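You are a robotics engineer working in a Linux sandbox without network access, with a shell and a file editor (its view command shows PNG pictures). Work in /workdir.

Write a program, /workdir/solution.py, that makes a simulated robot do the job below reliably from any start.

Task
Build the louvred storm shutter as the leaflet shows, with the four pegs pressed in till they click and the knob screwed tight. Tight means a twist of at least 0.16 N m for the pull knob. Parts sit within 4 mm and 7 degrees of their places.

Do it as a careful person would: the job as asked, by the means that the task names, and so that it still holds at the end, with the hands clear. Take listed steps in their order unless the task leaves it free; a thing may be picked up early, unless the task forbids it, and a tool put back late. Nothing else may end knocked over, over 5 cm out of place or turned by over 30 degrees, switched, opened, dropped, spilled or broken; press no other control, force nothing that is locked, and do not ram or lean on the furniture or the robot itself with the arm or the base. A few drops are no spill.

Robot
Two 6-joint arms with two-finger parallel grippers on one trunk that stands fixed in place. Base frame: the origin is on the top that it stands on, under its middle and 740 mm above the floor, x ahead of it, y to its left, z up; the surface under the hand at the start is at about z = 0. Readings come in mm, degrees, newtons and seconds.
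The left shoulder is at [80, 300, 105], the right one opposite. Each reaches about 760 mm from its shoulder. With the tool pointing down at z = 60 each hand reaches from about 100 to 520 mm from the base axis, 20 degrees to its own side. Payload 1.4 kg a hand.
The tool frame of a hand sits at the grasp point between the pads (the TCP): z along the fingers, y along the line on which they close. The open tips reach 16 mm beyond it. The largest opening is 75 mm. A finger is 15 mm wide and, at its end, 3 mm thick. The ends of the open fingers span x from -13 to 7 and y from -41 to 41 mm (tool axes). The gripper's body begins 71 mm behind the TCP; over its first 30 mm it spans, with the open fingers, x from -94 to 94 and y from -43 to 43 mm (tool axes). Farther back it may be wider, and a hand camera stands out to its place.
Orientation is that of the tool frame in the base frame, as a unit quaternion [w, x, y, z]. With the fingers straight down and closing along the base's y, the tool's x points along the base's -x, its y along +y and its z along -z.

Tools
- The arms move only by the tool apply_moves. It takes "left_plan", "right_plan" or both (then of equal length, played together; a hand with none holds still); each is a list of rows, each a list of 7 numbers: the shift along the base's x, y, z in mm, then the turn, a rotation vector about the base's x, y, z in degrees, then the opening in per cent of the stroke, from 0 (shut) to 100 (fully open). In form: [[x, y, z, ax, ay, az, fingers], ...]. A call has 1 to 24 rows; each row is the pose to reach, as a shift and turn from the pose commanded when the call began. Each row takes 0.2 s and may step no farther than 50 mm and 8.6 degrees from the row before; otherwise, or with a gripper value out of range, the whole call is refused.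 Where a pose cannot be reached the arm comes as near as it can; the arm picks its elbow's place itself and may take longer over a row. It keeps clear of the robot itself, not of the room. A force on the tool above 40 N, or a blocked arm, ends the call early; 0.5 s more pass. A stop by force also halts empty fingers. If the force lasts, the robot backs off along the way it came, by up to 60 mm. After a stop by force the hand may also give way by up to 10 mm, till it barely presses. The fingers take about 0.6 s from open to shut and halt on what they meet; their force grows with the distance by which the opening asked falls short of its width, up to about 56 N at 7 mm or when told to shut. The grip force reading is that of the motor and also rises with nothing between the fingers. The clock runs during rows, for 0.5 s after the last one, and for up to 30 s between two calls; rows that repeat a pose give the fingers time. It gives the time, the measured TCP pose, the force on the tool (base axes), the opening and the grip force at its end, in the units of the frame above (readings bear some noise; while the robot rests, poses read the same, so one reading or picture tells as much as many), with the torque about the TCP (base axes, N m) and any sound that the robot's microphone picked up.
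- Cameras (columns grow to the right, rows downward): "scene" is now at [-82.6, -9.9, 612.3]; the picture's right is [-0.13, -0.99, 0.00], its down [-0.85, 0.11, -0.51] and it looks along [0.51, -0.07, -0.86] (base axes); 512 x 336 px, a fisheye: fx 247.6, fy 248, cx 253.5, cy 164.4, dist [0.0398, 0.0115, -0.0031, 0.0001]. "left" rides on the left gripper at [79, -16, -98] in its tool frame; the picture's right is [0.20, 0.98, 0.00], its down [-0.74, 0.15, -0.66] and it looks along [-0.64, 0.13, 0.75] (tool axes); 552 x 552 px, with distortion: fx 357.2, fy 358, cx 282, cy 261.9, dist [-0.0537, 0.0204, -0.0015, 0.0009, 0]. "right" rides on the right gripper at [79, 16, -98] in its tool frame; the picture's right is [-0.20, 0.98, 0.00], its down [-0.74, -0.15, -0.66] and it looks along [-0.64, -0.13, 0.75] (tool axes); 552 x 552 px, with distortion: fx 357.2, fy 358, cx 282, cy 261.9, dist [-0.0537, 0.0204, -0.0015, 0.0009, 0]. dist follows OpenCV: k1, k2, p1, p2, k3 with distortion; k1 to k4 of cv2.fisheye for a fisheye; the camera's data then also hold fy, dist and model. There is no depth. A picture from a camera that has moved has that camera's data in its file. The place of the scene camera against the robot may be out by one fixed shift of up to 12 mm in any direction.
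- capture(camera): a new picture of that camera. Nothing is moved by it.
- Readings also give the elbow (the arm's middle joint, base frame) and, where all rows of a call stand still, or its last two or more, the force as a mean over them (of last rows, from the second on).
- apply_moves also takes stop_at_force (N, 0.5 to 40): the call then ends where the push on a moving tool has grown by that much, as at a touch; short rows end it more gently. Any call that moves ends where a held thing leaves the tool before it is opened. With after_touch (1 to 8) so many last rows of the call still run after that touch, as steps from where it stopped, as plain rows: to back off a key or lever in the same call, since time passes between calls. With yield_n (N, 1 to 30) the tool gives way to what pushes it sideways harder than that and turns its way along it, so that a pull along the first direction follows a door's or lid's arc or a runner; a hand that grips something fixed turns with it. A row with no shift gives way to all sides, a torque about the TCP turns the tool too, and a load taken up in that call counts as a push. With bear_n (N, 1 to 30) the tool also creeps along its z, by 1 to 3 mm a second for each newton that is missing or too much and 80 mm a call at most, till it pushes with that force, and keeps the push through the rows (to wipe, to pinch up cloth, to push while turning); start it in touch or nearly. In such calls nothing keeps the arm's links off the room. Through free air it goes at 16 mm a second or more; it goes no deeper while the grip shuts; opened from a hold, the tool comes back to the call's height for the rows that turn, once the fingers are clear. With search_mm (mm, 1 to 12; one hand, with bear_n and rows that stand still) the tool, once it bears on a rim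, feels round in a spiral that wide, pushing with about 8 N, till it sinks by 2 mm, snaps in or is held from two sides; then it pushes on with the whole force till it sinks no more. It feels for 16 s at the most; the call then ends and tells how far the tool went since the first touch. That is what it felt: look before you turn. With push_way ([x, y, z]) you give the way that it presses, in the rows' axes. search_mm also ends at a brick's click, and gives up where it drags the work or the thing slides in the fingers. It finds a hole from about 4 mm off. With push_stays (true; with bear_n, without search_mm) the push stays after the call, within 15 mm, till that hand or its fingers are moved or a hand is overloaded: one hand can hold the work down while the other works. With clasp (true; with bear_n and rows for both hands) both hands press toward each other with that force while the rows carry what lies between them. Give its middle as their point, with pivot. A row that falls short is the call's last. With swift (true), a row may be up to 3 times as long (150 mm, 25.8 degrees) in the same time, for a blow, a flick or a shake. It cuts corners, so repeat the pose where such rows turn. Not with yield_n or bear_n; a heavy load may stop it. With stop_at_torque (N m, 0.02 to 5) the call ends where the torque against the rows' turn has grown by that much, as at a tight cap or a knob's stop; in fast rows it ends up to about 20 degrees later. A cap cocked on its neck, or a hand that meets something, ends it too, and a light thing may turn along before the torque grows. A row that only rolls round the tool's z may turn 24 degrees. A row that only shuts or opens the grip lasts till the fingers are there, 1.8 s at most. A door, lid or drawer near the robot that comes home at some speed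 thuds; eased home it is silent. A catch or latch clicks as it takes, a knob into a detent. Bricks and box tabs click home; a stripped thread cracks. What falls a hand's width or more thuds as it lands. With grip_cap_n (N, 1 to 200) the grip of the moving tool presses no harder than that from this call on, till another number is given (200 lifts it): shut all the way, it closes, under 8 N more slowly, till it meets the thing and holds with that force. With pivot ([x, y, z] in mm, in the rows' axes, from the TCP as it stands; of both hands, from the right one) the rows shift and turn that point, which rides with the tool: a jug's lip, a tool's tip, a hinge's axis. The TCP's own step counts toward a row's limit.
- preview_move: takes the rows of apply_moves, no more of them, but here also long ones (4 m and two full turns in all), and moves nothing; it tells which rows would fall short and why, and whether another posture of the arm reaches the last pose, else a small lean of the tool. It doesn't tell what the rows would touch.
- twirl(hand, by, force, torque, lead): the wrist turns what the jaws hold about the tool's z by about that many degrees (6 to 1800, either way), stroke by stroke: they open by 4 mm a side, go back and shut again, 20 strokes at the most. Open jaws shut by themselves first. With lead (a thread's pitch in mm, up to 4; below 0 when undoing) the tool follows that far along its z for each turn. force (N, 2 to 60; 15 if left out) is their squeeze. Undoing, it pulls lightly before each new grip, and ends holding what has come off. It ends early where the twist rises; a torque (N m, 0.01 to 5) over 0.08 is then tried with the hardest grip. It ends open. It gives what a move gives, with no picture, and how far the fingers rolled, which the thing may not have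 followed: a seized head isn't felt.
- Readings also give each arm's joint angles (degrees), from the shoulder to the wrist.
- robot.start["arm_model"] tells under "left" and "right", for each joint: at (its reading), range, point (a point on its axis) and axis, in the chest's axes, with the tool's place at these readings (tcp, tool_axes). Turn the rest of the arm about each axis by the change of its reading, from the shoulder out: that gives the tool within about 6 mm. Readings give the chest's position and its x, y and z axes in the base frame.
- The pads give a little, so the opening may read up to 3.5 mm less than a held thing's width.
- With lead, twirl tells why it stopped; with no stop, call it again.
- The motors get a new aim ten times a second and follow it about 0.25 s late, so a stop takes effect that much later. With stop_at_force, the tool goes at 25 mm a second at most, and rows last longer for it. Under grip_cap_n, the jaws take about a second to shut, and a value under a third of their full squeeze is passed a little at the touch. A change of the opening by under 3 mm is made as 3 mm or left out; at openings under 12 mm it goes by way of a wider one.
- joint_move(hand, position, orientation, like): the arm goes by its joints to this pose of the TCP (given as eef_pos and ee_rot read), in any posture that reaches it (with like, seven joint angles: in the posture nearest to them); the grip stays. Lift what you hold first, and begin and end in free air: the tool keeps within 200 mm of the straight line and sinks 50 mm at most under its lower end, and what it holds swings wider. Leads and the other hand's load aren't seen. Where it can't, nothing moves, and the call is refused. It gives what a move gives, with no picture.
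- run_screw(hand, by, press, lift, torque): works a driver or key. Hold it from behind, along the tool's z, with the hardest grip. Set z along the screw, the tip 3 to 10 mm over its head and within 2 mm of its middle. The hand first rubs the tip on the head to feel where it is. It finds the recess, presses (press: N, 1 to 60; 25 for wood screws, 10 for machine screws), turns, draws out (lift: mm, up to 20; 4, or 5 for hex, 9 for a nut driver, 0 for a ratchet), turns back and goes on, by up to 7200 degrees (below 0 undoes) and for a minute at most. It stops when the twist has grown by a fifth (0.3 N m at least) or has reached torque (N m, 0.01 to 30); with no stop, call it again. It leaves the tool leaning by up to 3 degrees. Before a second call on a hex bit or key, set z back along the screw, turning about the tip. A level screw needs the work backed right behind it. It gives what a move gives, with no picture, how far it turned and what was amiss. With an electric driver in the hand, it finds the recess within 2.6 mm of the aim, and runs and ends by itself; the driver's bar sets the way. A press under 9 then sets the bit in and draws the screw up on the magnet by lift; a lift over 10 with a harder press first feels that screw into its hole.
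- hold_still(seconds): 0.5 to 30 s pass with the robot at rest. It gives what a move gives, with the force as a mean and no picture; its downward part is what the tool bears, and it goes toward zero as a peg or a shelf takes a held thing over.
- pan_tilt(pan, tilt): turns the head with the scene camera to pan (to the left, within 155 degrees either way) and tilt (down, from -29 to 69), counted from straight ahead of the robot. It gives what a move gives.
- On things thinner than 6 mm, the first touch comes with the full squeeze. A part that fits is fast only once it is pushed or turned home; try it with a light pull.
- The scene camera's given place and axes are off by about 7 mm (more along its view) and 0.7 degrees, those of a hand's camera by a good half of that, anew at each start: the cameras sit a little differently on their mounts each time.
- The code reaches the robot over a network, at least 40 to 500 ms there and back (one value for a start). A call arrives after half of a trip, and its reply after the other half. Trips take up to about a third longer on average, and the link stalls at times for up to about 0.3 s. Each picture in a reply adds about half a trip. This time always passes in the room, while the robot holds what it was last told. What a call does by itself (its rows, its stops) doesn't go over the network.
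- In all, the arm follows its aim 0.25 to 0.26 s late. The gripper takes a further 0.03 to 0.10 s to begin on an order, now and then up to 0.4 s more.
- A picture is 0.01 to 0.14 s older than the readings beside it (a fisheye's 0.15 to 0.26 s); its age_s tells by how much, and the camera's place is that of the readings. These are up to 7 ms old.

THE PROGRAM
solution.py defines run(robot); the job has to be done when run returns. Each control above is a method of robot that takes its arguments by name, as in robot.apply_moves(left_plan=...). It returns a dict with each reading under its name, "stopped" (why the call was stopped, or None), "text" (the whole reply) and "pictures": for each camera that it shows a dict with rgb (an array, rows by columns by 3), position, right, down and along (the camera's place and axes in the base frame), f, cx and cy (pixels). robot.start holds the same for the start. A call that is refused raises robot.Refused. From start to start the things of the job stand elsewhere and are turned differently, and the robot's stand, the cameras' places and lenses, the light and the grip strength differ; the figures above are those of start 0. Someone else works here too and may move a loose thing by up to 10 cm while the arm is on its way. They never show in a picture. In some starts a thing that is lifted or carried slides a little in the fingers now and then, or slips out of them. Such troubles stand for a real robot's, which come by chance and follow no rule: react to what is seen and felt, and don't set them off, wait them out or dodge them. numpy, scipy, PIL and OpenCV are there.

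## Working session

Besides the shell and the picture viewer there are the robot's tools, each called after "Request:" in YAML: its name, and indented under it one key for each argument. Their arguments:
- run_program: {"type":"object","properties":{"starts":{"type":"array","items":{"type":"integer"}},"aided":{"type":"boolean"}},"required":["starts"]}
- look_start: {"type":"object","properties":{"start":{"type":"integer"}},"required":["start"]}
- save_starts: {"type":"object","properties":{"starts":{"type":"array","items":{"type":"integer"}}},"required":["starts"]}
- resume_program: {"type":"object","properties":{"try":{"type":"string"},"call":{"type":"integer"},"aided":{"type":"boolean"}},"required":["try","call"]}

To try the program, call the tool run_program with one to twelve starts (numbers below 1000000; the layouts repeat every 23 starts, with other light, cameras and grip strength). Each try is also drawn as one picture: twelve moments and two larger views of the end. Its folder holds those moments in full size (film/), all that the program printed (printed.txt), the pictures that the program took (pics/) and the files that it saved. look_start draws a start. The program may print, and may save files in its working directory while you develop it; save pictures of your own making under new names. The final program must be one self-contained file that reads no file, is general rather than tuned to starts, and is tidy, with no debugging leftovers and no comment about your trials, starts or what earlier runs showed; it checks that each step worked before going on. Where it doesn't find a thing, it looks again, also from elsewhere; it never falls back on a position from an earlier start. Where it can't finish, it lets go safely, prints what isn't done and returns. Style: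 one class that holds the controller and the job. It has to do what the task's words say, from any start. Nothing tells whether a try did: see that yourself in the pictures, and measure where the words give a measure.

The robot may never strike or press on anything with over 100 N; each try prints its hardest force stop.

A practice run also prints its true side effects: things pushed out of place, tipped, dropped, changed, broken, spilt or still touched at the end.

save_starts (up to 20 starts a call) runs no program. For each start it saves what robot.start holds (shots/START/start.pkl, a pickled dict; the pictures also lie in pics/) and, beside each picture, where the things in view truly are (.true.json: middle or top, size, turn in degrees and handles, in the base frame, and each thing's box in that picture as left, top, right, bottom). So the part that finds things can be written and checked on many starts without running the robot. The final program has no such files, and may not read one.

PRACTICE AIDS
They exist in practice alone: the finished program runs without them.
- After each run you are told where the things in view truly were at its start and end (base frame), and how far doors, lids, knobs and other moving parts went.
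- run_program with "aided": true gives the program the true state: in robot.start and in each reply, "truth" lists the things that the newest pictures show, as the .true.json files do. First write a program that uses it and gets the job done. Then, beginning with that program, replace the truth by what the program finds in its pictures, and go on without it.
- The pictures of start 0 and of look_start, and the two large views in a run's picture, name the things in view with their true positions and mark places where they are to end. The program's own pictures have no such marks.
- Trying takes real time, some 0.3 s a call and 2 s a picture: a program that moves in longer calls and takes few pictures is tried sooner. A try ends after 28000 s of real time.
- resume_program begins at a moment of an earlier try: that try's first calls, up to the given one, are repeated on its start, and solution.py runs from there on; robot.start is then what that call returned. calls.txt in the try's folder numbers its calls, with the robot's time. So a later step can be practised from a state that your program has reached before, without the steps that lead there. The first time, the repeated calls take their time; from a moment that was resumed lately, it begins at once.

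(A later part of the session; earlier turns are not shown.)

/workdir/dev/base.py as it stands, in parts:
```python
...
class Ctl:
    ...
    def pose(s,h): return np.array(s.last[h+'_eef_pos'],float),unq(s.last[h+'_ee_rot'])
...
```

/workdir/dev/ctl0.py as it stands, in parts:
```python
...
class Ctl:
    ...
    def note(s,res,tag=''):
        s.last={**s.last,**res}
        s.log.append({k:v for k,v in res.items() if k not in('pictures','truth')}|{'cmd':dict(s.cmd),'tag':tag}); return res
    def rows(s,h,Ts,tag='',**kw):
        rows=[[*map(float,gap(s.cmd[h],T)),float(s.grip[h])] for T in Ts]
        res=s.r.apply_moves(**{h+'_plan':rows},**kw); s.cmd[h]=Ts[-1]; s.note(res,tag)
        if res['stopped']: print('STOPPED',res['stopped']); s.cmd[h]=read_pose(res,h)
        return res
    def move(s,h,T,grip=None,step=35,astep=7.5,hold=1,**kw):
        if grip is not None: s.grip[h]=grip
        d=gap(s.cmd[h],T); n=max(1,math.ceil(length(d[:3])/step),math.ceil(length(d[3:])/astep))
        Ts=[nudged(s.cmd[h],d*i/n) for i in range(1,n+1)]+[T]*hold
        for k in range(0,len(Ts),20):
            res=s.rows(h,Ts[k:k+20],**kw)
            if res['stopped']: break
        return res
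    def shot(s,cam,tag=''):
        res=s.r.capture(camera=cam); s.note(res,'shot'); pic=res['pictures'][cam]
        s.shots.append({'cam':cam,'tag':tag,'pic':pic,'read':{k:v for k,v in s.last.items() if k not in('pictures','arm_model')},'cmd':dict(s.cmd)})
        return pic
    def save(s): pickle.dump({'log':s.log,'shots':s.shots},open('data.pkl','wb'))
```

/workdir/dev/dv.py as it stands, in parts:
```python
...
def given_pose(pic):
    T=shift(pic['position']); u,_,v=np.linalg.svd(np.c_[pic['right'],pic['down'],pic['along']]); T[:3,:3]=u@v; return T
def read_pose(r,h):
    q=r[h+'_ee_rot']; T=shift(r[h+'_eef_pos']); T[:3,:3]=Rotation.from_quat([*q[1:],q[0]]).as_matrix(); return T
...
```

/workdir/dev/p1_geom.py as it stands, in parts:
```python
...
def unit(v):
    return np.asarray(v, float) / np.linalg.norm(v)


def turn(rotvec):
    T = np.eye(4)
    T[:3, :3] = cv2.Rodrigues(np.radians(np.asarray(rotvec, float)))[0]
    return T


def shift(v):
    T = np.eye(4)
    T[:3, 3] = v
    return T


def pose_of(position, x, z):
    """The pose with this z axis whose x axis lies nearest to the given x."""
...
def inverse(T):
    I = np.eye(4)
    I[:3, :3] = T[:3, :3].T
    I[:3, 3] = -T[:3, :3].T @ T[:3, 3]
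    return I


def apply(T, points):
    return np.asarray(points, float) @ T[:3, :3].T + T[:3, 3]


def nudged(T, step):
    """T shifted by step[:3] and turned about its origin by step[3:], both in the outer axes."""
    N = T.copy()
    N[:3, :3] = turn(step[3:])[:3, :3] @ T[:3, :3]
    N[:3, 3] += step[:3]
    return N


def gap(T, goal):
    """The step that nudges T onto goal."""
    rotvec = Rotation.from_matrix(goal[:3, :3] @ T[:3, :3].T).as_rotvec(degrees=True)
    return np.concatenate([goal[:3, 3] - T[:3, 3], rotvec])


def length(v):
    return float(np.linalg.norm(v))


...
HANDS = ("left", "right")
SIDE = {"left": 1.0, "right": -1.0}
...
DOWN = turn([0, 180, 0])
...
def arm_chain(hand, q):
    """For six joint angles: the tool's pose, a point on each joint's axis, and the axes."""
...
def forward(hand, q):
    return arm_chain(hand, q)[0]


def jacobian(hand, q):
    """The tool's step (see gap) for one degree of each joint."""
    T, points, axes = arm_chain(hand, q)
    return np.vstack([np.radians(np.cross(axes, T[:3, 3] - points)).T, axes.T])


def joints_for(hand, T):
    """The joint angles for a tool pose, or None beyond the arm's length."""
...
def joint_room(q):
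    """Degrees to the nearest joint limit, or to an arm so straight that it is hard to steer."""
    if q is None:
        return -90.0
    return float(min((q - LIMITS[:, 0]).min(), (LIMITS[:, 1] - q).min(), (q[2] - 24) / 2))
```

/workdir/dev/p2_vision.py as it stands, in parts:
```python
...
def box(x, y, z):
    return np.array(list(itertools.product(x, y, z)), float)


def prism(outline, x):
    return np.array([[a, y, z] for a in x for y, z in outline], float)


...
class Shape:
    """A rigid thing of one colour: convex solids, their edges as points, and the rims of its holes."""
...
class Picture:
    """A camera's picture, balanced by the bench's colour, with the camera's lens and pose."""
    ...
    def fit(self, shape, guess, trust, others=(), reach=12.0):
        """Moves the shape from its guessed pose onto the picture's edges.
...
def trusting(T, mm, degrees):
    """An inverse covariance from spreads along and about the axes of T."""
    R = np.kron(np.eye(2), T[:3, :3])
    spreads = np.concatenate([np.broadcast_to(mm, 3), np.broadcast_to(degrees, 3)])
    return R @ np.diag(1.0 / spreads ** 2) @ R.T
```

```bash
cd /workdir/dev; cat > p3_things.py <<'EOF'


# ---------------------------------------------------------------- the parts and the gripper

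RAIL_TOP, COMB_TOP, COMB_FLOOR = 49.4, 41.6, 6.3
SLOT_PITCH, SLOT_LEAN = 34.0, 40.0
PEG_HOLES = [np.array([89.25 * a, 136.2 * b, COMB_TOP]) for a in (1, -1) for b in (1, -1)]
CAMERA_MOUNT = pose_of([78.6, 16.3, -97.9], [-0.203, 0.9792, 0], [-0.6432, -0.1333, 0.754])


def frame_shape():
    """The frame, its origin on the bench under its middle, its left end towards y."""
    def wall(slot, outline):
        return [(y - SLOT_PITCH * slot, z) for y, z in outline]

    upper = [(121.3, COMB_FLOOR - 0.01), (95.8, 36.7), (94.1, COMB_TOP)]
    lower = [(111.9, COMB_FLOOR - 0.01), (84.3, 39.2), (78.6, COMB_TOP)]
    teeth = [upper + [(149, 6), (149, COMB_TOP)], wall(6, lower) + [(-149, 6), (-149, COMB_TOP)]]
    teeth += [wall(slot, lower) + wall(slot + 1, upper) for slot in range(6)]
    solids = []
    for s in (1, -1):
        comb = [s * 78.3, s * 101]
        solids += [box([s * 100.4, s * 115], [-170, 170], [0, RAIL_TOP]),
                   box([-115, 115], [s * 148.5, s * 170], [0, RAIL_TOP]), box(comb, [-149, 149], [0, COMB_FLOOR])]
        solids += [prism(tooth, comb) for tooth in teeth]
    return Shape("teal", solids, 4.0, [(hole, 4.4, 1) for hole in PEG_HOLES])


def gripper_solids(hand, width):
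    """Fingers, carriage and body in the tool's frame; the left gripper mirrors the right one."""
    waist = [[-28.4, 0.8, -11.8], [6.7, 0.75, -11.8], [6.7, 7.5, -11.8], [-22.4, 4.8, -11.8]]
    tip = waist + [[6.7, 0, 15], [-4.2, 0, 15], [6.7, 2.8, 15], [-4.2, 2.8, 15], [-17, 0.05, 1]]
    solids = [box([-20, 6.7], np.array([-23.1, 35.4]) - width / 2, [-64, -70]), box([-94, 0], [-44, 37], [-70.8, -100])]
    for s, thick, top in ((1, 26.1, -62.2), (-1, 23.1, -65)):
        root = waist + [[6.7, 22.9, -48.6], [6.7, thick, -56.6], [6.7, thick, top], [6.7, 4.1, top],
                        [-62.3, 3.15, -48.8], [-72.3, 4.65, top], [-30, thick - 2, top]]
        solids += [(np.array(piece) + Y * width / 2) * [1, s, 1] for piece in (tip, root)]
    return [solid * [1, -SIDE[hand], 1] for solid in solids]


def nominal_mount(hand):
    return CAMERA_MOUNT if hand == "right" else np.diag([1, -1, 1, 1.0]) @ CAMERA_MOUNT @ np.diag([-1, 1, 1, 1.0])


FRAME = frame_shape()
EOF
cat >> dv.py <<'EOF'
exec(open('/workdir/dev/p3_things.py').read())
def load(n,s): return pickle.load(open(f'/workdir/runs/{n:03d}_start{s}/data.pkl','rb'))
def calib(h,data,w):
    m=nominal_mount(h); pic=Picture(data,m); G=Shape('dark',gripper_solids(h,w),2.0)
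    c=m[:3,3]; A=np.eye(6); A[:3,3:]=np.radians(np.cross(np.eye(3),c)).T; tr=A.T@np.diag([1/4**2]*3+[1/.3**2]*3)@A
    f=max((pic.fit(G,shift(d),tr,reach=30) for d in np.vstack([np.zeros(3),6*np.eye(3),-6*np.eye(3)])),key=lambda f:f.count)
    f=pic.fit(G,f.pose,tr,reach=6)
    return inverse(f.pose)@m,f
EOF
cat > tour.py <<'EOF'
from dv import *
out={}
for s,fr in ((13,[313,-160,0]),(20,[313,40,0])):
    S=load(6,s)['shots']; F=shift(fr)
    for h in HANDS:
        sh=[x for x in S if x['cam']==h]
        ms=[calib(h,x['pic'],74.9) for x in sh[:12:3]]
        for m,f in ms: print(s,h,gap(nominal_mount(h),m),f.count)
        m=max(ms,key=lambda a:a[1].count)[0]; G=Shape('dark',gripper_solids(h,74.9),2.0); rows=[]; last=np.eye(4)
        for x in sh:
            R=read_pose(x['read'],h); pic=Picture(x['pic'],R@m)
            f=max((pic.fit(FRAME,g,trusting(F,10,3),[(G,R)],reach=r) for g,r in ((F,30),(last@F,20),(F,60))),key=lambda f:f.count)
            T=F@inverse(f.pose)@R
            if f.count>150: last=f.pose@inverse(F)
            q=np.delete(x['read'][h+'_joint angles'],2); qt=joints_for(h,T)
            rows.append(dict(q=q,qr=joints_for(h,R),qt=qt,qc=joints_for(h,x['cmd'][h]),T=T,R=R,n=f.count,share=f.share,tag=x['tag'],ev=f.evidence,fp=f.pose))
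        out[s,h]=rows
pickle.dump(out,open('tour.pkl','wb'))
for r in out[13,'right'][:24]: print(r['tag'][:1],r['n'],round(r['share'],2),r['q'],'dq',r['qt']-r['q'],'lag',r['qc']-r['q'])
EOF
python tour.py
```

```text
13 left [-0.7  -3.4   0.18  0.3  -0.12 -0.2 ] 210
13 left [-0.73 -3.38  0.19  0.28 -0.11 -0.18] 213
13 left [-0.76 -3.48  0.18  0.28 -0.11 -0.23] 215
13 left [-0.71 -3.32  0.17  0.29 -0.1  -0.15] 205
13 right [ 3.04 -0.2  -2.93  0.03  0.04  0.14] 215
13 right [ 2.95 -0.24 -3.01  0.    0.11  0.14] 216
13 right [ 3.05 -0.07 -2.94  0.06  0.03  0.18] 202
13 right [ 3.05 -0.12 -2.93  0.04  0.03  0.17] 212
20 left [-3.12 -0.21 -1.44 -0.31 -0.2  -0.21] 198
20 left [-3.17 -0.18 -1.42 -0.31 -0.19 -0.2 ] 213
20 left [-3.35 -0.1  -1.61 -0.28 -0.04 -0.17] 205
20 left [-3.08  0.51 -1.5  -0.12 -0.18  0.01] 188
20 right [ 0.05  3.79 -2.74 -0.08 -0.11  0.19] 208
20 right [ 0.12  3.9  -2.91 -0.12 -0.07  0.26] 208
20 right [ 0.1   3.72 -2.96 -0.13 -0.04  0.19] 193
20 right [ 0.04  4.07 -2.88 -0.06 -0.07  0.3 ] 199
b 516 0.97 [ 3.1 10.2 94.6 68.4 56.3 21.3] dq [ 0.41 -0.58  0.47 -0.62  2.22  2.34] lag [ 0.15  1.53 -4.43  1.85 -1.19  0.48]
a 504 0.97 [ 4.  12.4 92.4 69.1 53.7 23.5] dq [ 0.46 -0.63  0.51 -0.77  2.25  2.29] lag [ 0.45  1.53 -4.43  3.65 -1.09  0.78]
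b 549 0.97 [ 2.4 10.2 95.  65.5 56.5 20.1] dq [ 0.79 -0.47  0.31 -0.5   2.12  2.45] lag [-0.35 -0.67 -2.63  2.25  1.11 -0.82]
b 931 0.89 [ 42.  -24.1 124.2  67.6  96.7  -9.7] dq [ 2.04 -0.41  0.2  -0.28  2.77  3.85] lag [ 0.51 -0.05 -1.71  3.35  1.42 -0.18]
a 924 0.9 [ 43.4 -26.3 126.5  67.   99.5  -7.9] dq [ 2.13 -0.32  0.12 -0.08  2.82  3.81] lag [ 0.31 -0.05 -1.81  1.45  1.12  0.52]
b 858 0.88 [ 41.7 -23.2 124.3  70.   96.7 -11.7] dq [ 2.3  -0.42  0.21 -0.35  2.88  3.78] lag [-0.39  1.25 -4.01  3.45 -1.08 -0.68]
b 903 0.95 [ 72.1 -33.4 134.   58.1 126.3   3.6] dq [ 2.62  0.78 -0.25  0.67  3.41  4.32] lag [ 0.25 -0.05 -1.99  1.71  1.43  1.16]
a 880 0.95 [ 73.3 -32.5 133.9  58.4 126.3   2.8] dq [ 2.53  0.77 -0.13  0.45  3.45  4.45] lag [ 0.25  1.25 -4.09  3.91 -1.07 -0.54]
b 896 0.95 [ 72.7 -33.6 134.5  57.8 126.9   4. ] dq [ 2.95  0.77 -0.2   0.64  3.48  4.36] lag [-1.55 -2.05 -0.29 -0.49  3.33  3.26]
b 411 0.97 [-2.6  3.7 94.2 76.  88.5 47.2] dq [ 0.61 -0.96  0.65 -0.68  1.92  2.05] lag [-0.12  3.24 -6.68  5.35  1.27  5.42]
a 425 0.97 [-2.1  3.2 92.1 78.8 88.8 46.2] dq [ 0.28 -0.83  0.63 -0.6   1.64  2.23] lag [ 0.58  1.54 -6.78  5.05  3.47  3.92]
b 420 0.96 [-3.9  6.  94.6 75.3 86.2 49.9] dq [ 0.68 -0.94  0.57 -0.57  1.93  2.12] lag [-0.02  3.14 -4.88  3.55  1.07  5.22]
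b 523 0.91 [ 69.8  10.2  99.6  66.  108.9   7.5] dq [ 1.44  0.46 -0.01 -0.32  2.82  3.32] lag [-0.33 -0.38 -2.08  0.17  3.71  2.68]
a 549 0.94 [ 69.3  10.1  97.3  63.7 111.6   5.1] dq [ 1.8   0.59 -0.06 -0.18  2.83  3.19] lag [-1.03 -2.48 -1.98 -0.03  3.51  2.58]
b 478 0.87 [ 70.7  12.7  99.7  66.5 108.6   8.4] dq [ 1.31  0.56 -0.02 -0.5   2.88  3.25] lag [-0.03 -0.68  0.02  2.17  1.51  4.28]
b 417 0.82 [ 69.2  22.7  84.9  72.9 121.7 -15.1] dq [ 1.35  0.07  0.03 -0.06  2.1   2.68] lag [-0.96 -1.2   1.17 -2.13  3.31  1.71]
a 385 0.93 [ 67.8  24.9  83.9  70.5 124.2 -14.3] dq [ 1.41  0.55 -0.13 -0.02  2.45  2.98] lag [-0.76 -1.2  -0.03 -2.23  3.31  3.41]
b 434 0.84 [ 69.7  23.3  86.5  73.2 121.4 -17.7] dq [ 1.17  0.76 -0.19 -0.34  2.51  3.27] lag [-0.26 -4.    1.77  0.07  1.11  1.81]
b 679 0.95 [ -2.4 -30.5 143.   39.7  48.1  84. ] dq [ 0.65 -1.23  0.48 -0.17  2.14  2.2 ] lag [-1.24  2.06 -4.3   5.08 -0.14  2.13]
a 530 0.95 [ -4.5 -28.8 145.1  40.5  48.1  81.9] dq [ 0.69 -1.36  0.59 -0.31  2.08  2.27] lag [-0.34  2.56 -4.2   6.78  2.36  1.73]
b 830 0.95 [ -2.4 -33.1 143.1  37.1  45.8  86.5] dq [ 0.29 -1.17  0.48 -0.08  2.14  2.19] lag [-0.04  2.46 -6.6   5.18 -0.34  2.13]
b 649 0.94 [  1.7 -42.9 150.2  27.   49.4 116.9] dq [ 0.25 -0.94  0.16  0.39  1.93  2.03] lag [  44.12   33.57  -40.63   23.9    54.43 -169.87]
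a 652 0.93 [  2.5 -41.6 150.2  25.5  49.4 117.1] dq [ 0.29 -0.94  0.18  0.24  1.93  2.03] lag [  44.52   34.47  -42.83   22.9    51.93 -172.57]
b 736 0.94 [-11.4 -49.4 150.3  38.4  49.7 108.7] dq [ 0.23 -1.32  0.3   0.4   1.7   2.08] lag [  56.02   37.87  -38.53   15.     56.63 -159.17]
```

```bash
cd /workdir/dev; cat > kin_fit.py <<'EOF'
from dv import *
out=pickle.load(open('tour.pkl','rb'))
FR={13:[313,-160,0],20:[313,40,0]}
def grav(h,q):
    T,pts,ax=arm_chain(h,q); 
    ms=[(1.2,(pts[1]+pts[2])/2,2),(1.0,(pts[2]+pts[3])/2,3),(.45,(pts[3]+pts[4])/2,4),(.4,pts[4],5),(.9,apply(T,[0,0,-110]),6)]
    return np.array([sum(np.cross(c-pts[j],[0,0,-9.81e-3*m])@ax[j] for m,c,n in ms if j<n) for j in range(6)])
def feats(h,r,src,kinds):
    q=r[src]; T=forward(h,q); J=jacobian(h,q); _,pts,ax=arm_chain(h,q); C={}
    def rot(a,p): return np.r_[np.radians(np.cross(a,T[:3,3]-p)),a]
    C['off']=(list(J.T),2.)
    C['base']=([np.r_[e,0,0,0] for e in np.eye(3)],2.)
    C['baser']=([rot(e,pts[0]) for e in (X,Y)],.5)
    C['tool']=([np.r_[T[:3,i],0,0,0] for i in range(3)],1.)
    C['toolr']=([rot(T[:3,i],apply(T,[79,0,-98])) for i in range(3)],.3)
    g=grav(h,q); C['grav']=([J[:,j]*g[j] for j in range(1,6)],.5)
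    C['gain']=([J[:,j]*(q[j]-[0,10,100,50,90,0][j])/50 for j in range(6)],.5)
    C['len']=([np.r_[unit(pts[i+1]-pts[i]),0,0,0] for i in (1,2,3)],1.)
    C['twist']=([rot(np.cross(ax[j],ax[j+1] if abs(ax[j]@ax[j+1])<.9 else unit(pts[j+1]-pts[j])),pts[j+1]) for j in range(5)]+[rot(unit(pts[j+1]-pts[j]),pts[j+1]) for j in (1,2)],.3)
    C['dir']=([J[:,j]*r['dir'][j] for j in range(6)],.3)
    C['sin']=([J[:,j]*f(math.radians(q[j])) for j in range(6) for f in (math.sin,math.cos)],.5)
    cols=[c*C[k][1] for k in kinds for c in C[k][0]]; sc=[(k,C[k][1]) for k in kinds for c in C[k][0]]
    return np.array(cols).T,gap(T,r['T']),sc
def solve(h,rows,src,kinds,show=False):
    A,b=[],[]
    W=np.diag([1/.4]*3+[1/.1]*3)
    for r in rows:
        a,e,sc=feats(h,r,src,kinds); A.append(W@a); b.append(W@e)
    A=np.array(A); b=np.array(b); n=A.shape[2]; res=[]
    for i in range(0,len(rows)):
        k=[j for j in range(len(rows)) if rows[j]['grp']!=rows[i]['grp']]
        a=A[k].reshape(-1,n); x=np.linalg.solve(a.T@a+np.eye(n),a.T@b[k].ravel()); res.append(np.linalg.solve(W,b[i]-A[i]@x))
    a=A.reshape(-1,n); x=np.linalg.solve(a.T@a+np.eye(n),a.T@b.ravel())
    if show:
        for k in kinds: print('    ',k,np.array([v*s[1] for v,s in zip(x,sc) if s[0]==k]))
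    return np.sqrt((np.array(res)**2).mean(0))
sets={}
for (s,h),rows in out.items():
    for i,r in enumerate(rows):
        r['grp']=i//3; d=r['q']-rows[i-1]['q']; r['dir']=np.where(np.abs(d)>.25,np.sign(d),rows[i-1].get('dir',0)*(i%3>0))
    sets[s,h]=[r for r in rows if r['n']>300 and r['share']>.7 and r['qt'] is not None and r['tag']!='big']
if __name__=='__main__':
  for (s,h),rows in sets.items():
    print(s,h,len(rows))
    for src,kinds in (('q',['off']),('q',['off','base']),('q',['off','base','grav']),('qr',['off','base','grav']),('q',['off','base','grav','dir']),('q',['off','base','grav','dir','tool','toolr']),('q',['off','base','baser','grav','dir','tool','toolr']),('q',['off','base','baser','grav','dir','tool','toolr','len','twist']),('q',['off','base','baser','grav','dir','tool','toolr','gain']),('qr',['off','base','baser','grav','dir','tool','toolr','gain']),('q',['off','base','baser','grav','dir','tool','toolr','gain','len','twist','sin'])):
        print('  ',solve(h,rows,src,kinds),src,' '.join(kinds))
    solve(h,rows,'q',['off','base','baser','grav','dir','tool','toolr','gain'],True)
EOF
python kin_fit.py
```

```text
13 left 32
   [1.69 1.17 2.18 0.34 0.31 0.36] q off
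   [1.88 1.11 2.14 0.25 0.3  0.34] q off base
   [1.56 0.96 2.11 0.23 0.27 0.32] q off base grav
   [1.52 0.95 2.11 0.23 0.26 0.32] qr off base grav
   [0.87 0.72 2.01 0.21 0.26 0.26] q off base grav dir
   [0.93 0.75 1.9  0.21 0.22 0.26] q off base grav dir tool toolr
   [0.55 0.44 0.58 0.12 0.14 0.09] q off base baser grav dir tool toolr
   [0.53 0.44 0.57 0.12 0.15 0.09] q off base baser grav dir tool toolr len twist
   [0.53 0.42 0.58 0.12 0.15 0.09] q off base baser grav dir tool toolr gain
   [0.48 0.36 0.58 0.13 0.15 0.1 ] qr off base baser grav dir tool toolr gain
   [0.52 0.42 0.57 0.13 0.17 0.09] q off base baser grav dir tool toolr gain len twist sin
     off [ 0.14  0.59  0.76 -0.58  0.64 -2.24]
     base [ 0.69 -1.27  0.7 ]
     baser [ 0.01 -1.31]
     grav [ 0.06 -0.03  0.55  0.41 -0.17]
     dir [-0.18 -0.07 -0.04 -0.06 -0.1  -0.06]
     tool [-0.06 -0.11 -0.51]
     toolr [ 0.08 -0.    0.07]
     gain [ 0.05 -0.05  0.17  0.35 -0.07 -0.01]
13 right 32
   [2.28 1.59 1.63 0.45 0.4  0.26] q off
   [1.3  1.05 1.34 0.41 0.39 0.2 ] q off base
   [1.3  1.25 1.31 0.42 0.33 0.2 ] q off base grav
   [1.38 1.32 1.27 0.42 0.33 0.21] qr off base grav
   [1.19 0.88 1.36 0.41 0.32 0.11] q off base grav dir
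   [0.65 0.89 1.23 0.36 0.29 0.12] q off base grav dir tool toolr
   [0.54 0.28 0.68 0.14 0.19 0.09] q off base baser grav dir tool toolr
   [0.62 0.37 0.71 0.13 0.2  0.09] q off base baser grav dir tool toolr len twist
   [0.58 0.32 0.62 0.15 0.19 0.08] q off base baser grav dir tool toolr gain
   [0.62 0.37 0.57 0.17 0.19 0.09] qr off base baser grav dir tool toolr gain
   [0.65 0.37 0.52 0.14 0.18 0.1 ] q off base baser grav dir tool toolr gain len twist sin
     off [ 0.38  0.91  0.45 -0.88  1.83  2.24]
     base [-1.8   1.23  0.51]
     baser [ 0.06 -1.15]
     grav [-0.02  0.01  0.65  0.81  0.02]
     dir [-0.18 -0.06 -0.03 -0.05 -0.07 -0.05]
     tool [-0.06  0.28 -0.67]
     toolr [-0.05  0.01 -0.  ]
     gain [ 0.14  0.57 -0.05  0.04  0.11 -0.11]
20 left 31
   [2.19 2.23 1.24 0.39 0.52 0.35] q off
   [1.11 1.16 1.14 0.23 0.31 0.22] q off base
   [1.01 0.99 1.08 0.22 0.25 0.21] q off base grav
   [1.03 0.94 1.05 0.21 0.26 0.21] qr off base grav
   [0.65 0.57 1.08 0.21 0.23 0.13] q off base grav dir
   [0.69 0.59 1.09 0.21 0.24 0.13] q off base grav dir tool toolr
   [0.62 0.43 0.43 0.15 0.18 0.08] q off base baser grav dir tool toolr
   [0.58 0.46 0.41 0.15 0.19 0.07] q off base baser grav dir tool toolr len twist
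   [0.58 0.47 0.44 0.15 0.18 0.07] q off base baser grav dir tool toolr gain
   [0.54 0.45 0.35 0.14 0.19 0.08] qr off base baser grav dir tool toolr gain
   [0.57 0.43 0.45 0.15 0.19 0.08] q off base baser grav dir tool toolr gain len twist sin
     off [-0.1  -0.48  0.98  2.2  -0.75  1.42]
     base [10.31  3.9  -2.02]
     baser [-0.12 -0.75]
     grav [ 0.09 -0.08  0.34  0.71 -0.08]
     dir [-0.18 -0.05 -0.01 -0.1  -0.11 -0.06]
     tool [-0.16  0.06 -0.19]
     toolr [ 0.04 -0.01 -0.04]
     gain [ 0.13 -0.23  0.13 -0.12  0.04 -0.01]
20 right 18
   [3.69 9.55 3.34 0.66 0.53 0.57] q off
   [3.57 8.56 2.5  0.27 0.42 0.26] q off base
   [2.82 8.15 2.09 0.37 0.39 0.22] q off base grav
   [2.78 8.22 2.08 0.38 0.35 0.21] qr off base grav
   [2.79 8.28 2.39 0.41 0.39 0.23] q off base grav dir
   [3.76 8.73 3.27 0.46 0.38 0.22] q off base grav dir tool toolr
   [3.85 8.94 2.95 0.51 0.37 0.21] q off base baser grav dir tool toolr
   [3.76 9.3  2.13 0.46 0.53 0.44] q off base baser grav dir tool toolr len twist
   [3.71 9.14 2.87 0.52 0.33 0.35] q off base baser grav dir tool toolr gain
   [3.65 9.27 2.91 0.55 0.33 0.36] qr off base baser grav dir tool toolr gain
   [4.67 9.97 2.74 0.66 0.64 0.8 ] q off base baser grav dir tool toolr gain len twist sin
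     off [-1.01  7.34 -8.74  3.79  0.33  1.83]
     base [10.59 -3.46  6.32]
     baser [ 0.37 -1.09]
     grav [-0.74  1.68 -0.58  1.24  0.61]
     dir [-0.1   0.04 -0.15 -0.16 -0.2  -0.12]
     tool [-4.77  0.33  4.26]
     toolr [ 0.14  0.36 -0.02]
     gain [ 0.41  5.45  0.15 -0.12 -0.13  0.24]
```

```bash
cd /workdir/dev; python - <<'EOF'
import re
L=[l for l in open('/workdir/runs/005_start22/printed.txt') if l.startswith('J')]
for j in range(6):
    rows=[l for l in L if l.split()[1]==str(j)]
    cmd=[float(l.split()[2]) for l in rows]
    got=[float(re.findall(r'\[(.*?)\]',l)[0].split()[j]) for l in rows]
    if j==0: print('cmd',' '.join('%5.2f'%c for c in cmd))
    print('j',j,' '.join('%5.2f'%g for g in got))
EOF
cat > x4.py <<'EOF'
LAG=np.array([.45,1.1,1.1,1.3,1.3,.9])
def run(robot):
    c=Ctl(robot); rng=np.random.default_rng(2)
    h='right'
    def jmove(q1,hold=2,tag='',n=None):
        q0=joints_for(h,c.cmd[h]); d=gap(c.cmd[h],forward(h,q1))
        n=n or max(1,math.ceil(length(d[:3])/30),math.ceil(np.abs(q1-q0).max()/4.5),math.ceil(length(d[3:])/6))
        Ts=[forward(h,q0+(q1-q0)*i/n) for i in range(1,n+1)]+[forward(h,q1)]*hold
        for k in range(0,len(Ts),20): c.rows(h,Ts[k:k+20],tag)
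    def qr(): return joints_for(h,read_pose(c.last,h))
    for trial in range(14):
        while 1:
            T=shift([rng.uniform(200,440),rng.uniform(-520,-200),rng.uniform(110,150)])@turn(np.r_[rng.uniform(-35,35,2),0])@turn(Z*rng.uniform(-60,60))@DOWN
            q=joints_for(h,T)
            if joint_room(q)>9 and apply(T,[[100,0,-100]])[0,0]<480: break
        sgn=rng.choice([-1,1],6)
        jmove(q-sgn*(LAG+2),tag='far')
        off=sgn*LAG
        for it in range(4):
            jmove(q-sgn*(LAG+1.2),hold=1,tag='back')
            jmove(q+off,hold=2,tag='in',n=2)
            e=qr()-q
            print(trial,it,sgn,'off',off,'err',e,'tcp',gap(T,read_pose(c.last,h))[:3])
            off=off-e
        robot.hold_still(seconds=3); c.shot(h); print('  later',qr()-q)
        jmove(qr(),hold=2,tag='neutral'); print('  neutral',qr()-q,c.last[h+'_wrist_force'],c.last[h+'_torque'])
    c.shots=[]; c.save()
EOF
cat p1_geom.py ctl0.py x4.py > ../solution.py
```

```text
cmd  4.00  3.50  3.00  2.50  2.00  1.50  1.00  0.50  0.00 -0.50 -1.00 -1.50 -2.00 -1.00  0.00
j 0  3.75  3.52  3.42  3.16  2.55  2.11  1.40  0.88  0.49 -0.07 -0.57 -1.17 -1.61 -1.24 -0.21
j 1  3.36  3.36  3.39  3.39  3.17  3.11  2.42  1.79  1.71  0.85  0.75 -0.04 -0.83 -0.69 -0.77
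j 2  3.19  3.21  3.19  3.15  3.17  2.70  2.52  1.57  1.30  0.49  0.33 -0.45 -0.74 -0.72 -0.70
j 3  3.15  3.14  3.11  3.11  3.11  3.09  2.85  1.81  1.56  0.94  0.46  0.10 -0.28 -0.27 -0.17
j 4  2.44  2.56  2.59  2.60  2.51  2.53  2.40  1.70  1.23  1.01  0.55  0.07 -0.80 -0.50 -0.40
j 5  3.24  3.35  3.39  3.28  3.03  2.57  2.07  1.62  1.09  0.76  0.06 -0.34 -0.77 -0.74 -0.56
```

Request:
run_program:
  starts: [20]
  aided: true

```text
start 20: the program ran to its end; ended at 295 s after 171 calls; force stops 0; side effects: none; picture: runs/007_start20/film.png
truly, at the start (base frame, mm): louvre slat middle [209.0, 464.0, 29.0], turned -67.0 degrees; louvre slat middle [221.0, 435.0, 29.0], turned -67.0 degrees; louvre slat middle [233.0, 407.0, 29.0], turned -67.0 degrees; louvre slat middle [245.0, 378.0, 29.0], turned -67.0 degrees; louvre slat middle [257.0, 349.0, 29.0], turned -67.0 degrees; louvre slat middle [269.0, 321.0, 29.0], turned -67.0 degrees; louvre slat middle [281.0, 292.0, 29.0], turned -67.0 degrees; cover strip middle [271.0, -211.0, 20.0], turned -3.0 degrees; cover strip middle [269.0, -265.0, 20.0], turned -3.0 degrees; shutter peg middle [274.0, -417.0, 8.0], turned -62.0 degrees; shutter peg middle [145.0, -93.0, 8.0], turned -105.0 degrees; shutter peg middle [103.0, -433.0, 8.0], turned -162.0 degrees; peg block middle [293.0, -345.0, 11.0], turned -90.0 degrees; bead rest middle [270.0, -238.0, 7.0], turned -93.0 degrees; slat holder middle [245.0, 378.0, 11.0], turned -67.0 degrees; shutter frame middle [313.0, 40.0, 30.0], turned -90.0 degrees
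truly, at the end (base frame, mm): louvre slat middle [209.0, 464.0, 29.0], turned -67.0 degrees; louvre slat middle [221.0, 435.0, 29.0], turned -67.0 degrees; louvre slat middle [233.0, 407.0, 29.0], turned -67.0 degrees; louvre slat middle [245.0, 378.0, 29.0], turned -67.0 degrees; louvre slat middle [257.0, 349.0, 29.0], turned -67.0 degrees; louvre slat middle [269.0, 321.0, 29.0], turned -67.0 degrees; louvre slat middle [281.0, 292.0, 29.0], turned -67.0 degrees; cover strip middle [271.0, -211.0, 20.0], turned -3.0 degrees; cover strip middle [269.0, -265.0, 20.0], turned -3.0 degrees; shutter peg middle [610.0, -149.0, 8.0], turned -135.0 degrees; shutter peg middle [274.0, -417.0, 8.0], turned -62.0 degrees; shutter peg middle [145.0, -93.0, 8.0], turned -105.0 degrees; pull knob middle [292.0, -458.0, 14.0], turned 91.0 degrees; bead rest middle [270.0, -238.0, 7.0], turned -93.0 degrees; peg block middle [293.0, -345.0, 11.0], turned -90.0 degrees; slat holder middle [245.0, 378.0, 11.0], turned -67.0 degrees
-1  1  1 -1 -1  1] off [-0.73  1.26  0.43 -0.9  -1.12  0.39] err [0.12 0.06 0.01 0.4  0.01 0.08] tcp [-0.81  1.7  -0.32]
10 2 [-1  1  1 -1 -1  1] off [-0.85  1.2   0.42 -1.3  -1.13  0.31] err [-0.38  0.22 -0.47 -0.03 -0.27 -0.36] tcp [ 1.19 -2.6   1.68]
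10 3 [-1  1  1 -1 -1  1] off [-0.47  0.98  0.89 -1.27 -0.86  0.67] err [ 0.09  0.12  0.1  -0.34  0.26  0.18] tcp [ 0.19 -0.9  -1.12]
  later [ 0.09  0.12  0.1  -0.34  0.26  0.18]
  neutral [ 0.23  0.04  0.24 -0.48  0.23  0.29] [-1.6, 1.0, 0.6] [0.04, 0.05, 0.03]
11 0 [-1  1 -1  1  1 -1] off [-0.45  1.1  -1.1   1.3   1.3  -0.9 ] err [ 0.05  0.26 -0.29  0.35  0.48 -0.18] tcp [ 0.08 -1.34  0.52]
11 1 [-1  1 -1  1  1 -1] off [-0.5   0.84 -0.81  0.95  0.82 -0.72] err [-0.07 -0.39  0.33 -0.15 -0.24 -0.1 ] tcp [-0.92  0.26  0.12]
11 2 [-1  1 -1  1  1 -1] off [-0.42  1.23 -1.13  1.1   1.06 -0.62] err [-0.33  0.48 -0.4   0.14  0.06 -0.47] tcp [ 1.38 -1.74 -0.28]
11 3 [-1  1 -1  1  1 -1] off [-0.09  0.75 -0.74  0.96  1.   -0.15] err [ 0.11 -0.38  0.9  -0.4  -0.02  0.33] tcp [-2.52  0.56 -1.98]
  later [ 0.11 -0.38  0.9  -0.4  -0.02  0.33]
  neutral [ 0.33 -0.31  0.69 -0.26  0.08  0.32] [1.1, 0.0, 1.4] [0.0, -0.01, -0.01]
12 0 [-1  1 -1 -1 -1  1] off [-0.45  1.1  -1.1  -1.3  -1.3   0.9 ] err [ 0.24 -0.07 -0.19  0.34 -0.2   0.18] tcp [0.05 2.42 1.12]
12 1 [-1  1 -1 -1 -1  1] off [-0.69  1.17 -0.91 -1.64 -1.1   0.72] err [-0.3  -0.2   0.16 -0.25 -0.1  -0.15] tcp [-0.25 -1.88  0.62]
12 2 [-1  1 -1 -1 -1  1] off [-0.39  1.37 -1.07 -1.39 -1.01  0.87] err [-0.01 -0.07 -0.02 -0.25  0.05 -0.12] tcp [ 1.05 -0.58  0.72]
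12 3 [-1  1 -1 -1 -1  1] off [-0.39  1.44 -1.05 -1.14 -1.06  0.99] err [-0.25 -0.21  0.63 -0.1  -0.32 -0.18] tcp [-2.35 -0.28 -1.78]
  later [-0.25 -0.21  0.63 -0.1  -0.32 -0.18]
  neutral [-0.29 -0.26  0.4   0.02 -0.26 -0.12] [4.6, -0.9, 2.1] [0.01, 0.05, -0.02]
13 0 [-1  1  1 -1  1  1] off [-0.45  1.1   1.1  -1.3   1.3   0.9 ] err [ 0.24 -0.29  0.72  0.18  0.4   0.15] tcp [-3.98  0.38 -2.82]
13 1 [-1  1  1 -1  1  1] off [-0.69  1.39  0.38 -1.48  0.9   0.75] err [ 0.21 -0.14  0.48 -0.69  0.09  0.35] tcp [ 0.52  1.08 -1.22]
13 2 [-1  1  1 -1  1  1] off [-0.9   1.53 -0.09 -0.8   0.81  0.4 ] err [-0.84  0.36 -0.35  0.73 -0.5  -0.91] tcp [-0.88 -3.62 -0.22]
13 3 [-1  1  1 -1  1  1] off [-0.07  1.17  0.26 -1.53  1.31  1.31] err [ 0.6   0.53 -0.94 -0.1   0.2   0.37] tcp [4.12 2.88 2.08]
  later [ 0.6   0.53 -0.94 -0.1   0.2   0.37]
  neutral [ 0.67  0.57 -1.    0.01  0.18  0.44] [-0.8, 1.4, -1.0] [0.0, -0.03, -0.01]
```

```bash
cd /workdir/dev; python - <<'EOF'
from dv import *
L=load(7,20)['log']; h='right'
D=[];E=[]
for l in L:
    q=np.delete(l[h+'_joint angles'],2); R=read_pose(l,h); D.append(gap(forward(h,q),R))
D=np.array(D); print('pose reading - FK(joint reading)',D.mean(0),D.std(0))
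ins=[l for l in L if l['tag']=='in']
for k in range(0,56,4):
    lag=np.array([joints_for(h,l['cmd'][h])-np.delete(l[h+'_joint angles'],2) for l in ins[k:k+4]])
    lag2=np.array([joints_for(h,l['cmd'][h])-joints_for(h,read_pose(l,h)) for l in ins[k:k+4]])
    print(np.delete(ins[k][h+'_joint angles'],2).round(0),lag.mean(0),lag.std(0,ddof=1),lag2.std(0,ddof=1))
for i,l in enumerate(L):
    if l['tag']=='neutral': print(np.delete(np.array(l[h+'_joint angles'])-L[i-1][h+'_joint angles'],2),gap(read_pose(L[i-1],h),read_pose(l,h)))
# camera place against joint reading
S=load(6,13)['shots']; D=[];E=[]
for x in S:
    if x['cam']=='scene': continue
    h=x['cam']; T=given_pose(x['pic'])@inverse(nominal_mount(h)); D.append(gap(forward(h,np.delete(x['read'][h+'_joint angles'],2)),T)); E.append(gap(read_pose(x['read'],h),T))
print(np.mean(D,0),np.std(D,0),np.mean(E,0),np.std(E,0))
EOF
```

```text
Traceback (most recent call last):
  File "<stdin>", line 5, in <module>
KeyError: 'right_joint angles'
```

```bash
cd /workdir/dev; python - <<'EOF'
from dv import *
L=[l for l in load(7,20)['log'] if 'right_joint angles' in l]; h='right'
print({l['tag'] for l in load(7,20)['log'] if 'right_joint angles' not in l},[list(l) for l in load(7,20)['log'] if 'right_joint angles' not in l][0])
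D=[];E=[]
for l in L:
    q=np.delete(l[h+'_joint angles'],2); R=read_pose(l,h); D.append(gap(forward(h,q),R))
D=np.array(D); print('pose reading - FK(joint reading)',D.mean(0),D.std(0))
ins=[l for l in L if l['tag']=='in']
for k in range(0,56,4):
    lag=np.array([joints_for(h,l['cmd'][h])-np.delete(l[h+'_joint angles'],2) for l in ins[k:k+4]])
    lag2=np.array([joints_for(h,l['cmd'][h])-joints_for(h,read_pose(l,h)) for l in ins[k:k+4]])
    print(np.delete(ins[k][h+'_joint angles'],2).round(0),lag.mean(0),lag.std(0,ddof=1),lag2.std(0,ddof=1))
for i,l in enumerate(L):
    if l['tag']=='neutral': print(np.delete(np.array(l[h+'_joint angles'])-L[i-1][h+'_joint angles'],2),gap(read_pose(L[i-1],h),read_pose(l,h)))
S=load(6,13)['shots']; D=[];E=[]
for x in S:
    if x['cam']=='scene': continue
    h=x['cam']; T=given_pose(x['pic'])@inverse(nominal_mount(h)); D.append(gap(forward(h,np.delete(x['read'][h+'_joint angles'],2)),T)); E.append(gap(read_pose(x['read'],h),T))
print(np.mean(D,0),np.std(D,0),np.mean(E,0),np.std(E,0))
EOF
```

```text
{'shot'} ['stopped', 'text', 'taken', 'cmd', 'tag']
pose reading - FK(joint reading) [-0.01  0.02  0.03 -0.01  0.01  0.01] [0.2  0.22 0.2  0.06 0.06 0.06]
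[ -6.  -0. 110.  75. 120. -33.] [ 0.51 -1.39  0.95 -1.33  0.96 -0.73] [0.14 0.05 0.12 0.1  0.1  0.18] [0.15 0.08 0.11 0.1  0.1  0.2 ]
[ 20.  -2. 104.  60. 105.  36.] [0.63 0.87 0.92 1.33 0.93 1.03] [0.18 0.22 0.33 0.4  0.19 0.28] [0.24 0.22 0.33 0.4  0.21 0.31]
[  2. -32. 132.  51.  78.  52.] [ 0.58 -0.68 -1.17  1.16  1.02  0.83] [0.17 0.13 0.25 0.27 0.17 0.1 ] [0.19 0.18 0.18 0.19 0.21 0.11]
[  3.   3. 101.  75.  67. -20.] [ 0.5  -1.46  0.73  1.33 -1.08 -0.63] [0.2  0.27 0.37 0.12 0.11 0.15] [0.22 0.27 0.37 0.1  0.13 0.11]
[  3.  -7. 112.  67.  72.  41.] [ 0.72 -1.23 -1.28 -1.24  1.13  1.09] [0.3  0.16 0.4  0.41 0.18 0.18] [0.24 0.12 0.39 0.45 0.11 0.16]
[-34. -12. 117.  56. 110. -36.] [ 0.54  1.22  0.23  1.39 -1.01  0.85] [0.14 0.18 0.12 0.17 0.12 0.18] [0.08 0.22 0.15 0.23 0.1  0.17]
[-67.  -2. 118.  76.  56. -17.] [ 0.45  1.06 -1.4  -1.06 -1.06 -0.55] [0.17 0.14 0.26 0.12 0.04 0.36] [0.14 0.06 0.23 0.14 0.04 0.39]
[-57. -33. 132.  62.  61. -10.] [ 0.24 -0.73  1.   -1.31  0.82 -0.85] [0.11 0.26 0.12 0.19 0.1  0.14] [0.15 0.17 0.12 0.16 0.12 0.17]
[-45.  16.  92.  74.  46. -11.] [ 0.45  1.22  0.67  1.14  0.99 -0.46] [0.21 0.23 0.4  0.41 0.1  0.42] [0.22 0.17 0.37 0.35 0.09 0.34]
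[  9. -32. 134.  39.  65. -28.] [ 0.27  0.7  -1.4   1.47  0.8  -0.66] [0.15 0.25 0.22 0.19 0.25 0.22] [0.11 0.27 0.18 0.15 0.25 0.18]
[ -51.  -13.  117.   77.   55. -107.] [-0.67  1.02  0.67 -1.13 -1.05  0.53] [0.14 0.17 0.29 0.22 0.07 0.18] [0.17 0.19 0.24 0.22 0.13 0.16]
[  4.   5. 103.  78.  92. -11.] [-0.32  1.01 -1.11  1.1   0.97 -0.51] [0.18 0.22 0.37 0.17 0.09 0.26] [0.19 0.23 0.41 0.19 0.11 0.25]
[-15.  21.  80.  64.  91. -34.] [-0.43  1.41 -1.19 -1.28 -1.03  0.89] [0.23 0.18 0.37 0.24 0.14 0.14] [0.23 0.2  0.34 0.27 0.16 0.19]
[ -1.  -1. 111.  52.  75.  52.] [-0.57  1.21  0.38 -1.27  1.04  0.83] [0.34 0.42 0.5  0.31 0.17 0.36] [0.36 0.39 0.54 0.34 0.23 0.38]
[0.1 0.  0.2 0.1 0.  0.1] [-0.9   0.2  -0.5  -0.05  0.22 -0.05]
[ 0.   0.   0.1  0.   0.  -0.1] [-0.2 -0.5 -0.3  0.   0.   0. ]
[-0.1 -0.1  0.   0.  -0.1 -0.1] [ 0.1   0.1   0.3   0.06 -0.15 -0.  ]
[ 0.   0.   0.2 -0.2  0.   0.1] [ 0.1  0.  -1.1  0.   0.   0. ]
[-0.2 -0.1  0.  -0.1  0.  -0.1] [ 0.   -0.6   0.    0.11 -0.02 -0.11]
[ 0.   0.  -0.1  0.1  0.   0. ] [-0.1  0.1  0.1  0.   0.   0. ]
[-0.1  0.  -0.1  0.   0.1  0. ] [-0.3  -0.7   0.4  -0.13  0.23 -0.09]
[-0.1  0.1  0.1  0.   0.2  0. ] [-0.2  -0.4  -0.9   0.14  0.23 -0.18]
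[ 0.   0.1 -0.1  0.3 -0.1 -0.1] [-0.2  -0.1   0.9   0.15  0.11 -0.04]
[ 0.  -0.1 -0.1  0.   0.   0.1] [ 0.    0.1   1.    0.14 -0.22 -0.09]
[0.1 0.  0.1 0.  0.  0.1] [ 0.3   0.6  -0.3   0.01 -0.03  0.05]
[ 0.1  0.  -0.2  0.1  0.   0.1] [ 0.4   0.6   0.6  -0.1  -0.01  0.23]
[ 0.   0.  -0.4  0.2  0.1 -0.1] [ 0.2  -0.5   1.4  -0.08 -0.14 -0.12]
[ 0.2  0.  -0.1  0.1  0.   0. ] [-0.2   0.5   0.1   0.05  0.1   0.02]
[-0.13  0.06 -0.2   0.04 -0.02  0.01] [0.28 0.62 0.72 0.06 0.09 0.06] [-0.11  0.06 -0.2   0.04 -0.02  0.  ] [0.25 0.63 0.69 0.06 0.09 0.08]
```

```bash
cd /workdir/dev; python - <<'EOF'
from dv import *
L=[l for l in load(7,20)['log'] if 'right_joint angles' in l]; h='right'
def tau(l):
    q=np.delete(l[h+'_joint angles'],2); J=jacobian(h,q)
    return J[:3].T@np.array(l[h+'_wrist_force'])/1000*180/np.pi+J[3:].T@np.array(l[h+'_torque'])
ins=[l for l in L if l['tag']=='in']
lag=np.array([joints_for(h,l['cmd'][h])-np.delete(l[h+'_joint angles'],2) for l in ins]); t=np.array([tau(l) for l in ins])
print('slope',(lag*t).sum(0)/(lag*lag).sum(0))
dl=(lag.reshape(-1,4,6)-lag.reshape(-1,4,6).mean(1,keepdims=True)).reshape(-1,6); dt=(t.reshape(-1,4,6)-t.reshape(-1,4,6).mean(1,keepdims=True)).reshape(-1,6)
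print('within',(dl*dt).sum(0)/(dl*dl).sum(0),dl.std(0),dt.std(0))
print(np.corrcoef(dl.T))
for k in range(0,16): print(lag[k],t[k])
C=np.array([jacobian(h,np.delete(l[h+'_joint angles'],2))@d for l,d in zip(ins,dl)]); print('cartesian',C.std(0)*1.155)
print(L[5]['text'])
EOF
```

```text
slope [-0.46 -0.06 -1.11 -0.05 -0.01 -0.04]
within [ 0.03 -0.05 -0.24 -0.01  0.09 -0.05] [0.17 0.19 0.27 0.22 0.12 0.21] [0.12 0.15 0.28 0.17 0.07 0.04]
[[ 1.   -0.17 -0.19  0.19  0.67  0.83]
 [-0.17  1.   -0.63  0.23 -0.12 -0.19]
 [-0.19 -0.63  1.   -0.68 -0.18 -0.  ]
 [ 0.19  0.23 -0.68  1.    0.15 -0.06]
 [ 0.67 -0.12 -0.18  0.15  1.    0.54]
 [ 0.83 -0.19 -0.   -0.06  0.54  1.  ]]
[ 0.7  -1.44  1.   -1.23  0.93 -0.48] [ 0.42 -0.19 -1.62 -0.89  0.26 -0.21]
[ 0.51 -1.4   1.08 -1.42  0.92 -0.74] [ 0.48 -0.09 -1.56 -0.96  0.15 -0.16]
[ 0.45 -1.33  0.93 -1.42  1.1  -0.79] [ 0.45 -0.04 -1.43 -0.86  0.13 -0.18]
[ 0.37 -1.38  0.79 -1.26  0.87 -0.9 ] [ 0.18 -0.25 -1.31 -0.57  0.29 -0.18]
[0.54 0.74 0.99 1.22 0.7  0.94] [-0.37 -0.53 -0.68 -0.31  0.16 -0.04]
[0.85 1.17 0.75 1.51 1.16 1.39] [-0.59 -0.68 -0.5   0.03  0.31 -0.11]
[0.44 0.86 1.35 0.83 0.89 0.72] [-0.43 -0.84 -0.72 -0.08  0.22 -0.11]
[0.68 0.69 0.59 1.77 0.98 1.08] [-0.1  -0.69 -0.48  0.03  0.03 -0.07]
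[ 0.67 -0.82 -1.19  1.38  1.07  0.77] [-0.66  0.51  0.52 -0.26  0.6  -0.16]
[ 0.43 -0.7  -0.85  0.89  0.96  0.73] [-0.52  0.4   0.22 -0.39  0.46 -0.13]
[ 0.45 -0.51 -1.21  0.96  0.83  0.86] [-0.61  0.61  0.86 -0.09  0.63 -0.23]
[ 0.79 -0.67 -1.45  1.41  1.22  0.95] [-0.39  0.48  0.75  0.02  0.44 -0.19]
[ 0.51 -1.71  1.15  1.23 -1.21 -0.63] [-0.51 -0.32 -1.82 -1.37  0.09 -0.04]
[ 0.75 -1.14  0.25  1.45 -1.03 -0.47] [-0.64 -0.1  -1.1  -0.97  0.31 -0.08]
[ 0.49 -1.65  0.78  1.43 -0.96 -0.84] [-0.56 -0.38 -1.71 -1.23  0.14 -0.07]
[ 0.27 -1.34  0.73  1.23 -1.11 -0.6 ] [-0.66 -0.15 -1.65 -1.4   0.23 -0.1 ]
cartesian [0.91 0.98 1.02 0.14 0.15 0.12]
t: 9.7
left_eef_pos: [243.6, 603.8, 101.6]
left_ee_rot: [-0.001, -0.013, 1.0, -0.002]
left_wrist_force: [0.1, -0.2, 0.0]
left_torque: [0.0, -0.03, 0.01]
left_width: 75.1
left_finger_force: 0.1
left_joint angles: [-53.3, 24.5, 0.0, 80.1, 75.7, 90.0, -51.8]
left_elbow: [137.1, 404.1, 344.7]
right_eef_pos: [261.9, -424.1, 140.8]
right_ee_rot: [-0.126, -0.212, 0.946, -0.21]
right_wrist_force: [-4.8, 1.3, -3.1]
right_torque: [-0.08, -0.08, 0.08]
right_width: 75.1
right_finger_force: 0.0
right_joint angles: [-7.3, 0.8, 0.0, 108.1, 76.9, 117.8, -31.0]
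right_elbow: [83.0, -303.1, 369.1]
right joints allow a turn about the tool's z of: [160.0, -90.0]
chest position: [-0.0, 0.0, 105.0]
chest axes: [[1.0, 0.0, 0.0], [0.0, 1.0, 0.0], [0.0, 0.0, 1.0]]
head pan, tilt: [6.9, 52.9]
```

```bash
cd /workdir/dev; cat > x5.py <<'EOF'
LAG=np.array([.45,1.1,1.1,1.3,1.05,.8])
def run(robot):
    c=Ctl(robot); h='right'
    def qr(): return joints_for(h,read_pose(c.last,h))
    T=shift([300,-330,150])@turn(Y*-20)@DOWN; q0=joints_for(h,T); c.move(h,T)
    step=np.array([.7,.7,-.8,.8,.6,.6])
    for mode in ('one','hold','six','joint','force','still','tiny'):
        D=[]; t0=c.last['t']
        for rep in range(2):
            c.move(h,forward(h,q0-step*12))
            for k in range(-8,9):
                q=q0+step*(k if mode not in('still','tiny') else -8+(k+8)*.1*(mode=='tiny')); G=forward(h,q)
                if mode=='joint':
                    r=Rotation.from_matrix(G[:3,:3]).as_quat()
                    c.note(robot.joint_move(hand=h,position=G[:3,3].tolist(),orientation=[r[3],*r[:3]],like=np.insert(q,2,0).tolist())); c.cmd[h]=G
                elif mode=='hold': c.rows(h,[G]*7)
                elif mode=='six': c.rows(h,[nudged(c.cmd[h],gap(c.cmd[h],G)*i/6) for i in range(1,7)])
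                elif mode=='force': c.rows(h,[G],stop_at_force=35)
                else: c.rows(h,[G])
                D.append(np.r_[gap(G,read_pose(c.last,h)),qr()-q])
        D=np.array(D)
        print(mode,'time',(c.last['t']-t0)/34,'mean',D.mean(0),'std',D.std(0),'lag1 corr',[round(np.corrcoef(D[1:,i],D[:-1,i])[0,1],2) for i in range(3)])
        if mode in('still','tiny','joint'): print(D[:17,:3].T)
    print(c.last['text'])
EOF
cat p1_geom.py ctl0.py x5.py > ../solution.py
```

```text
(no output)
```

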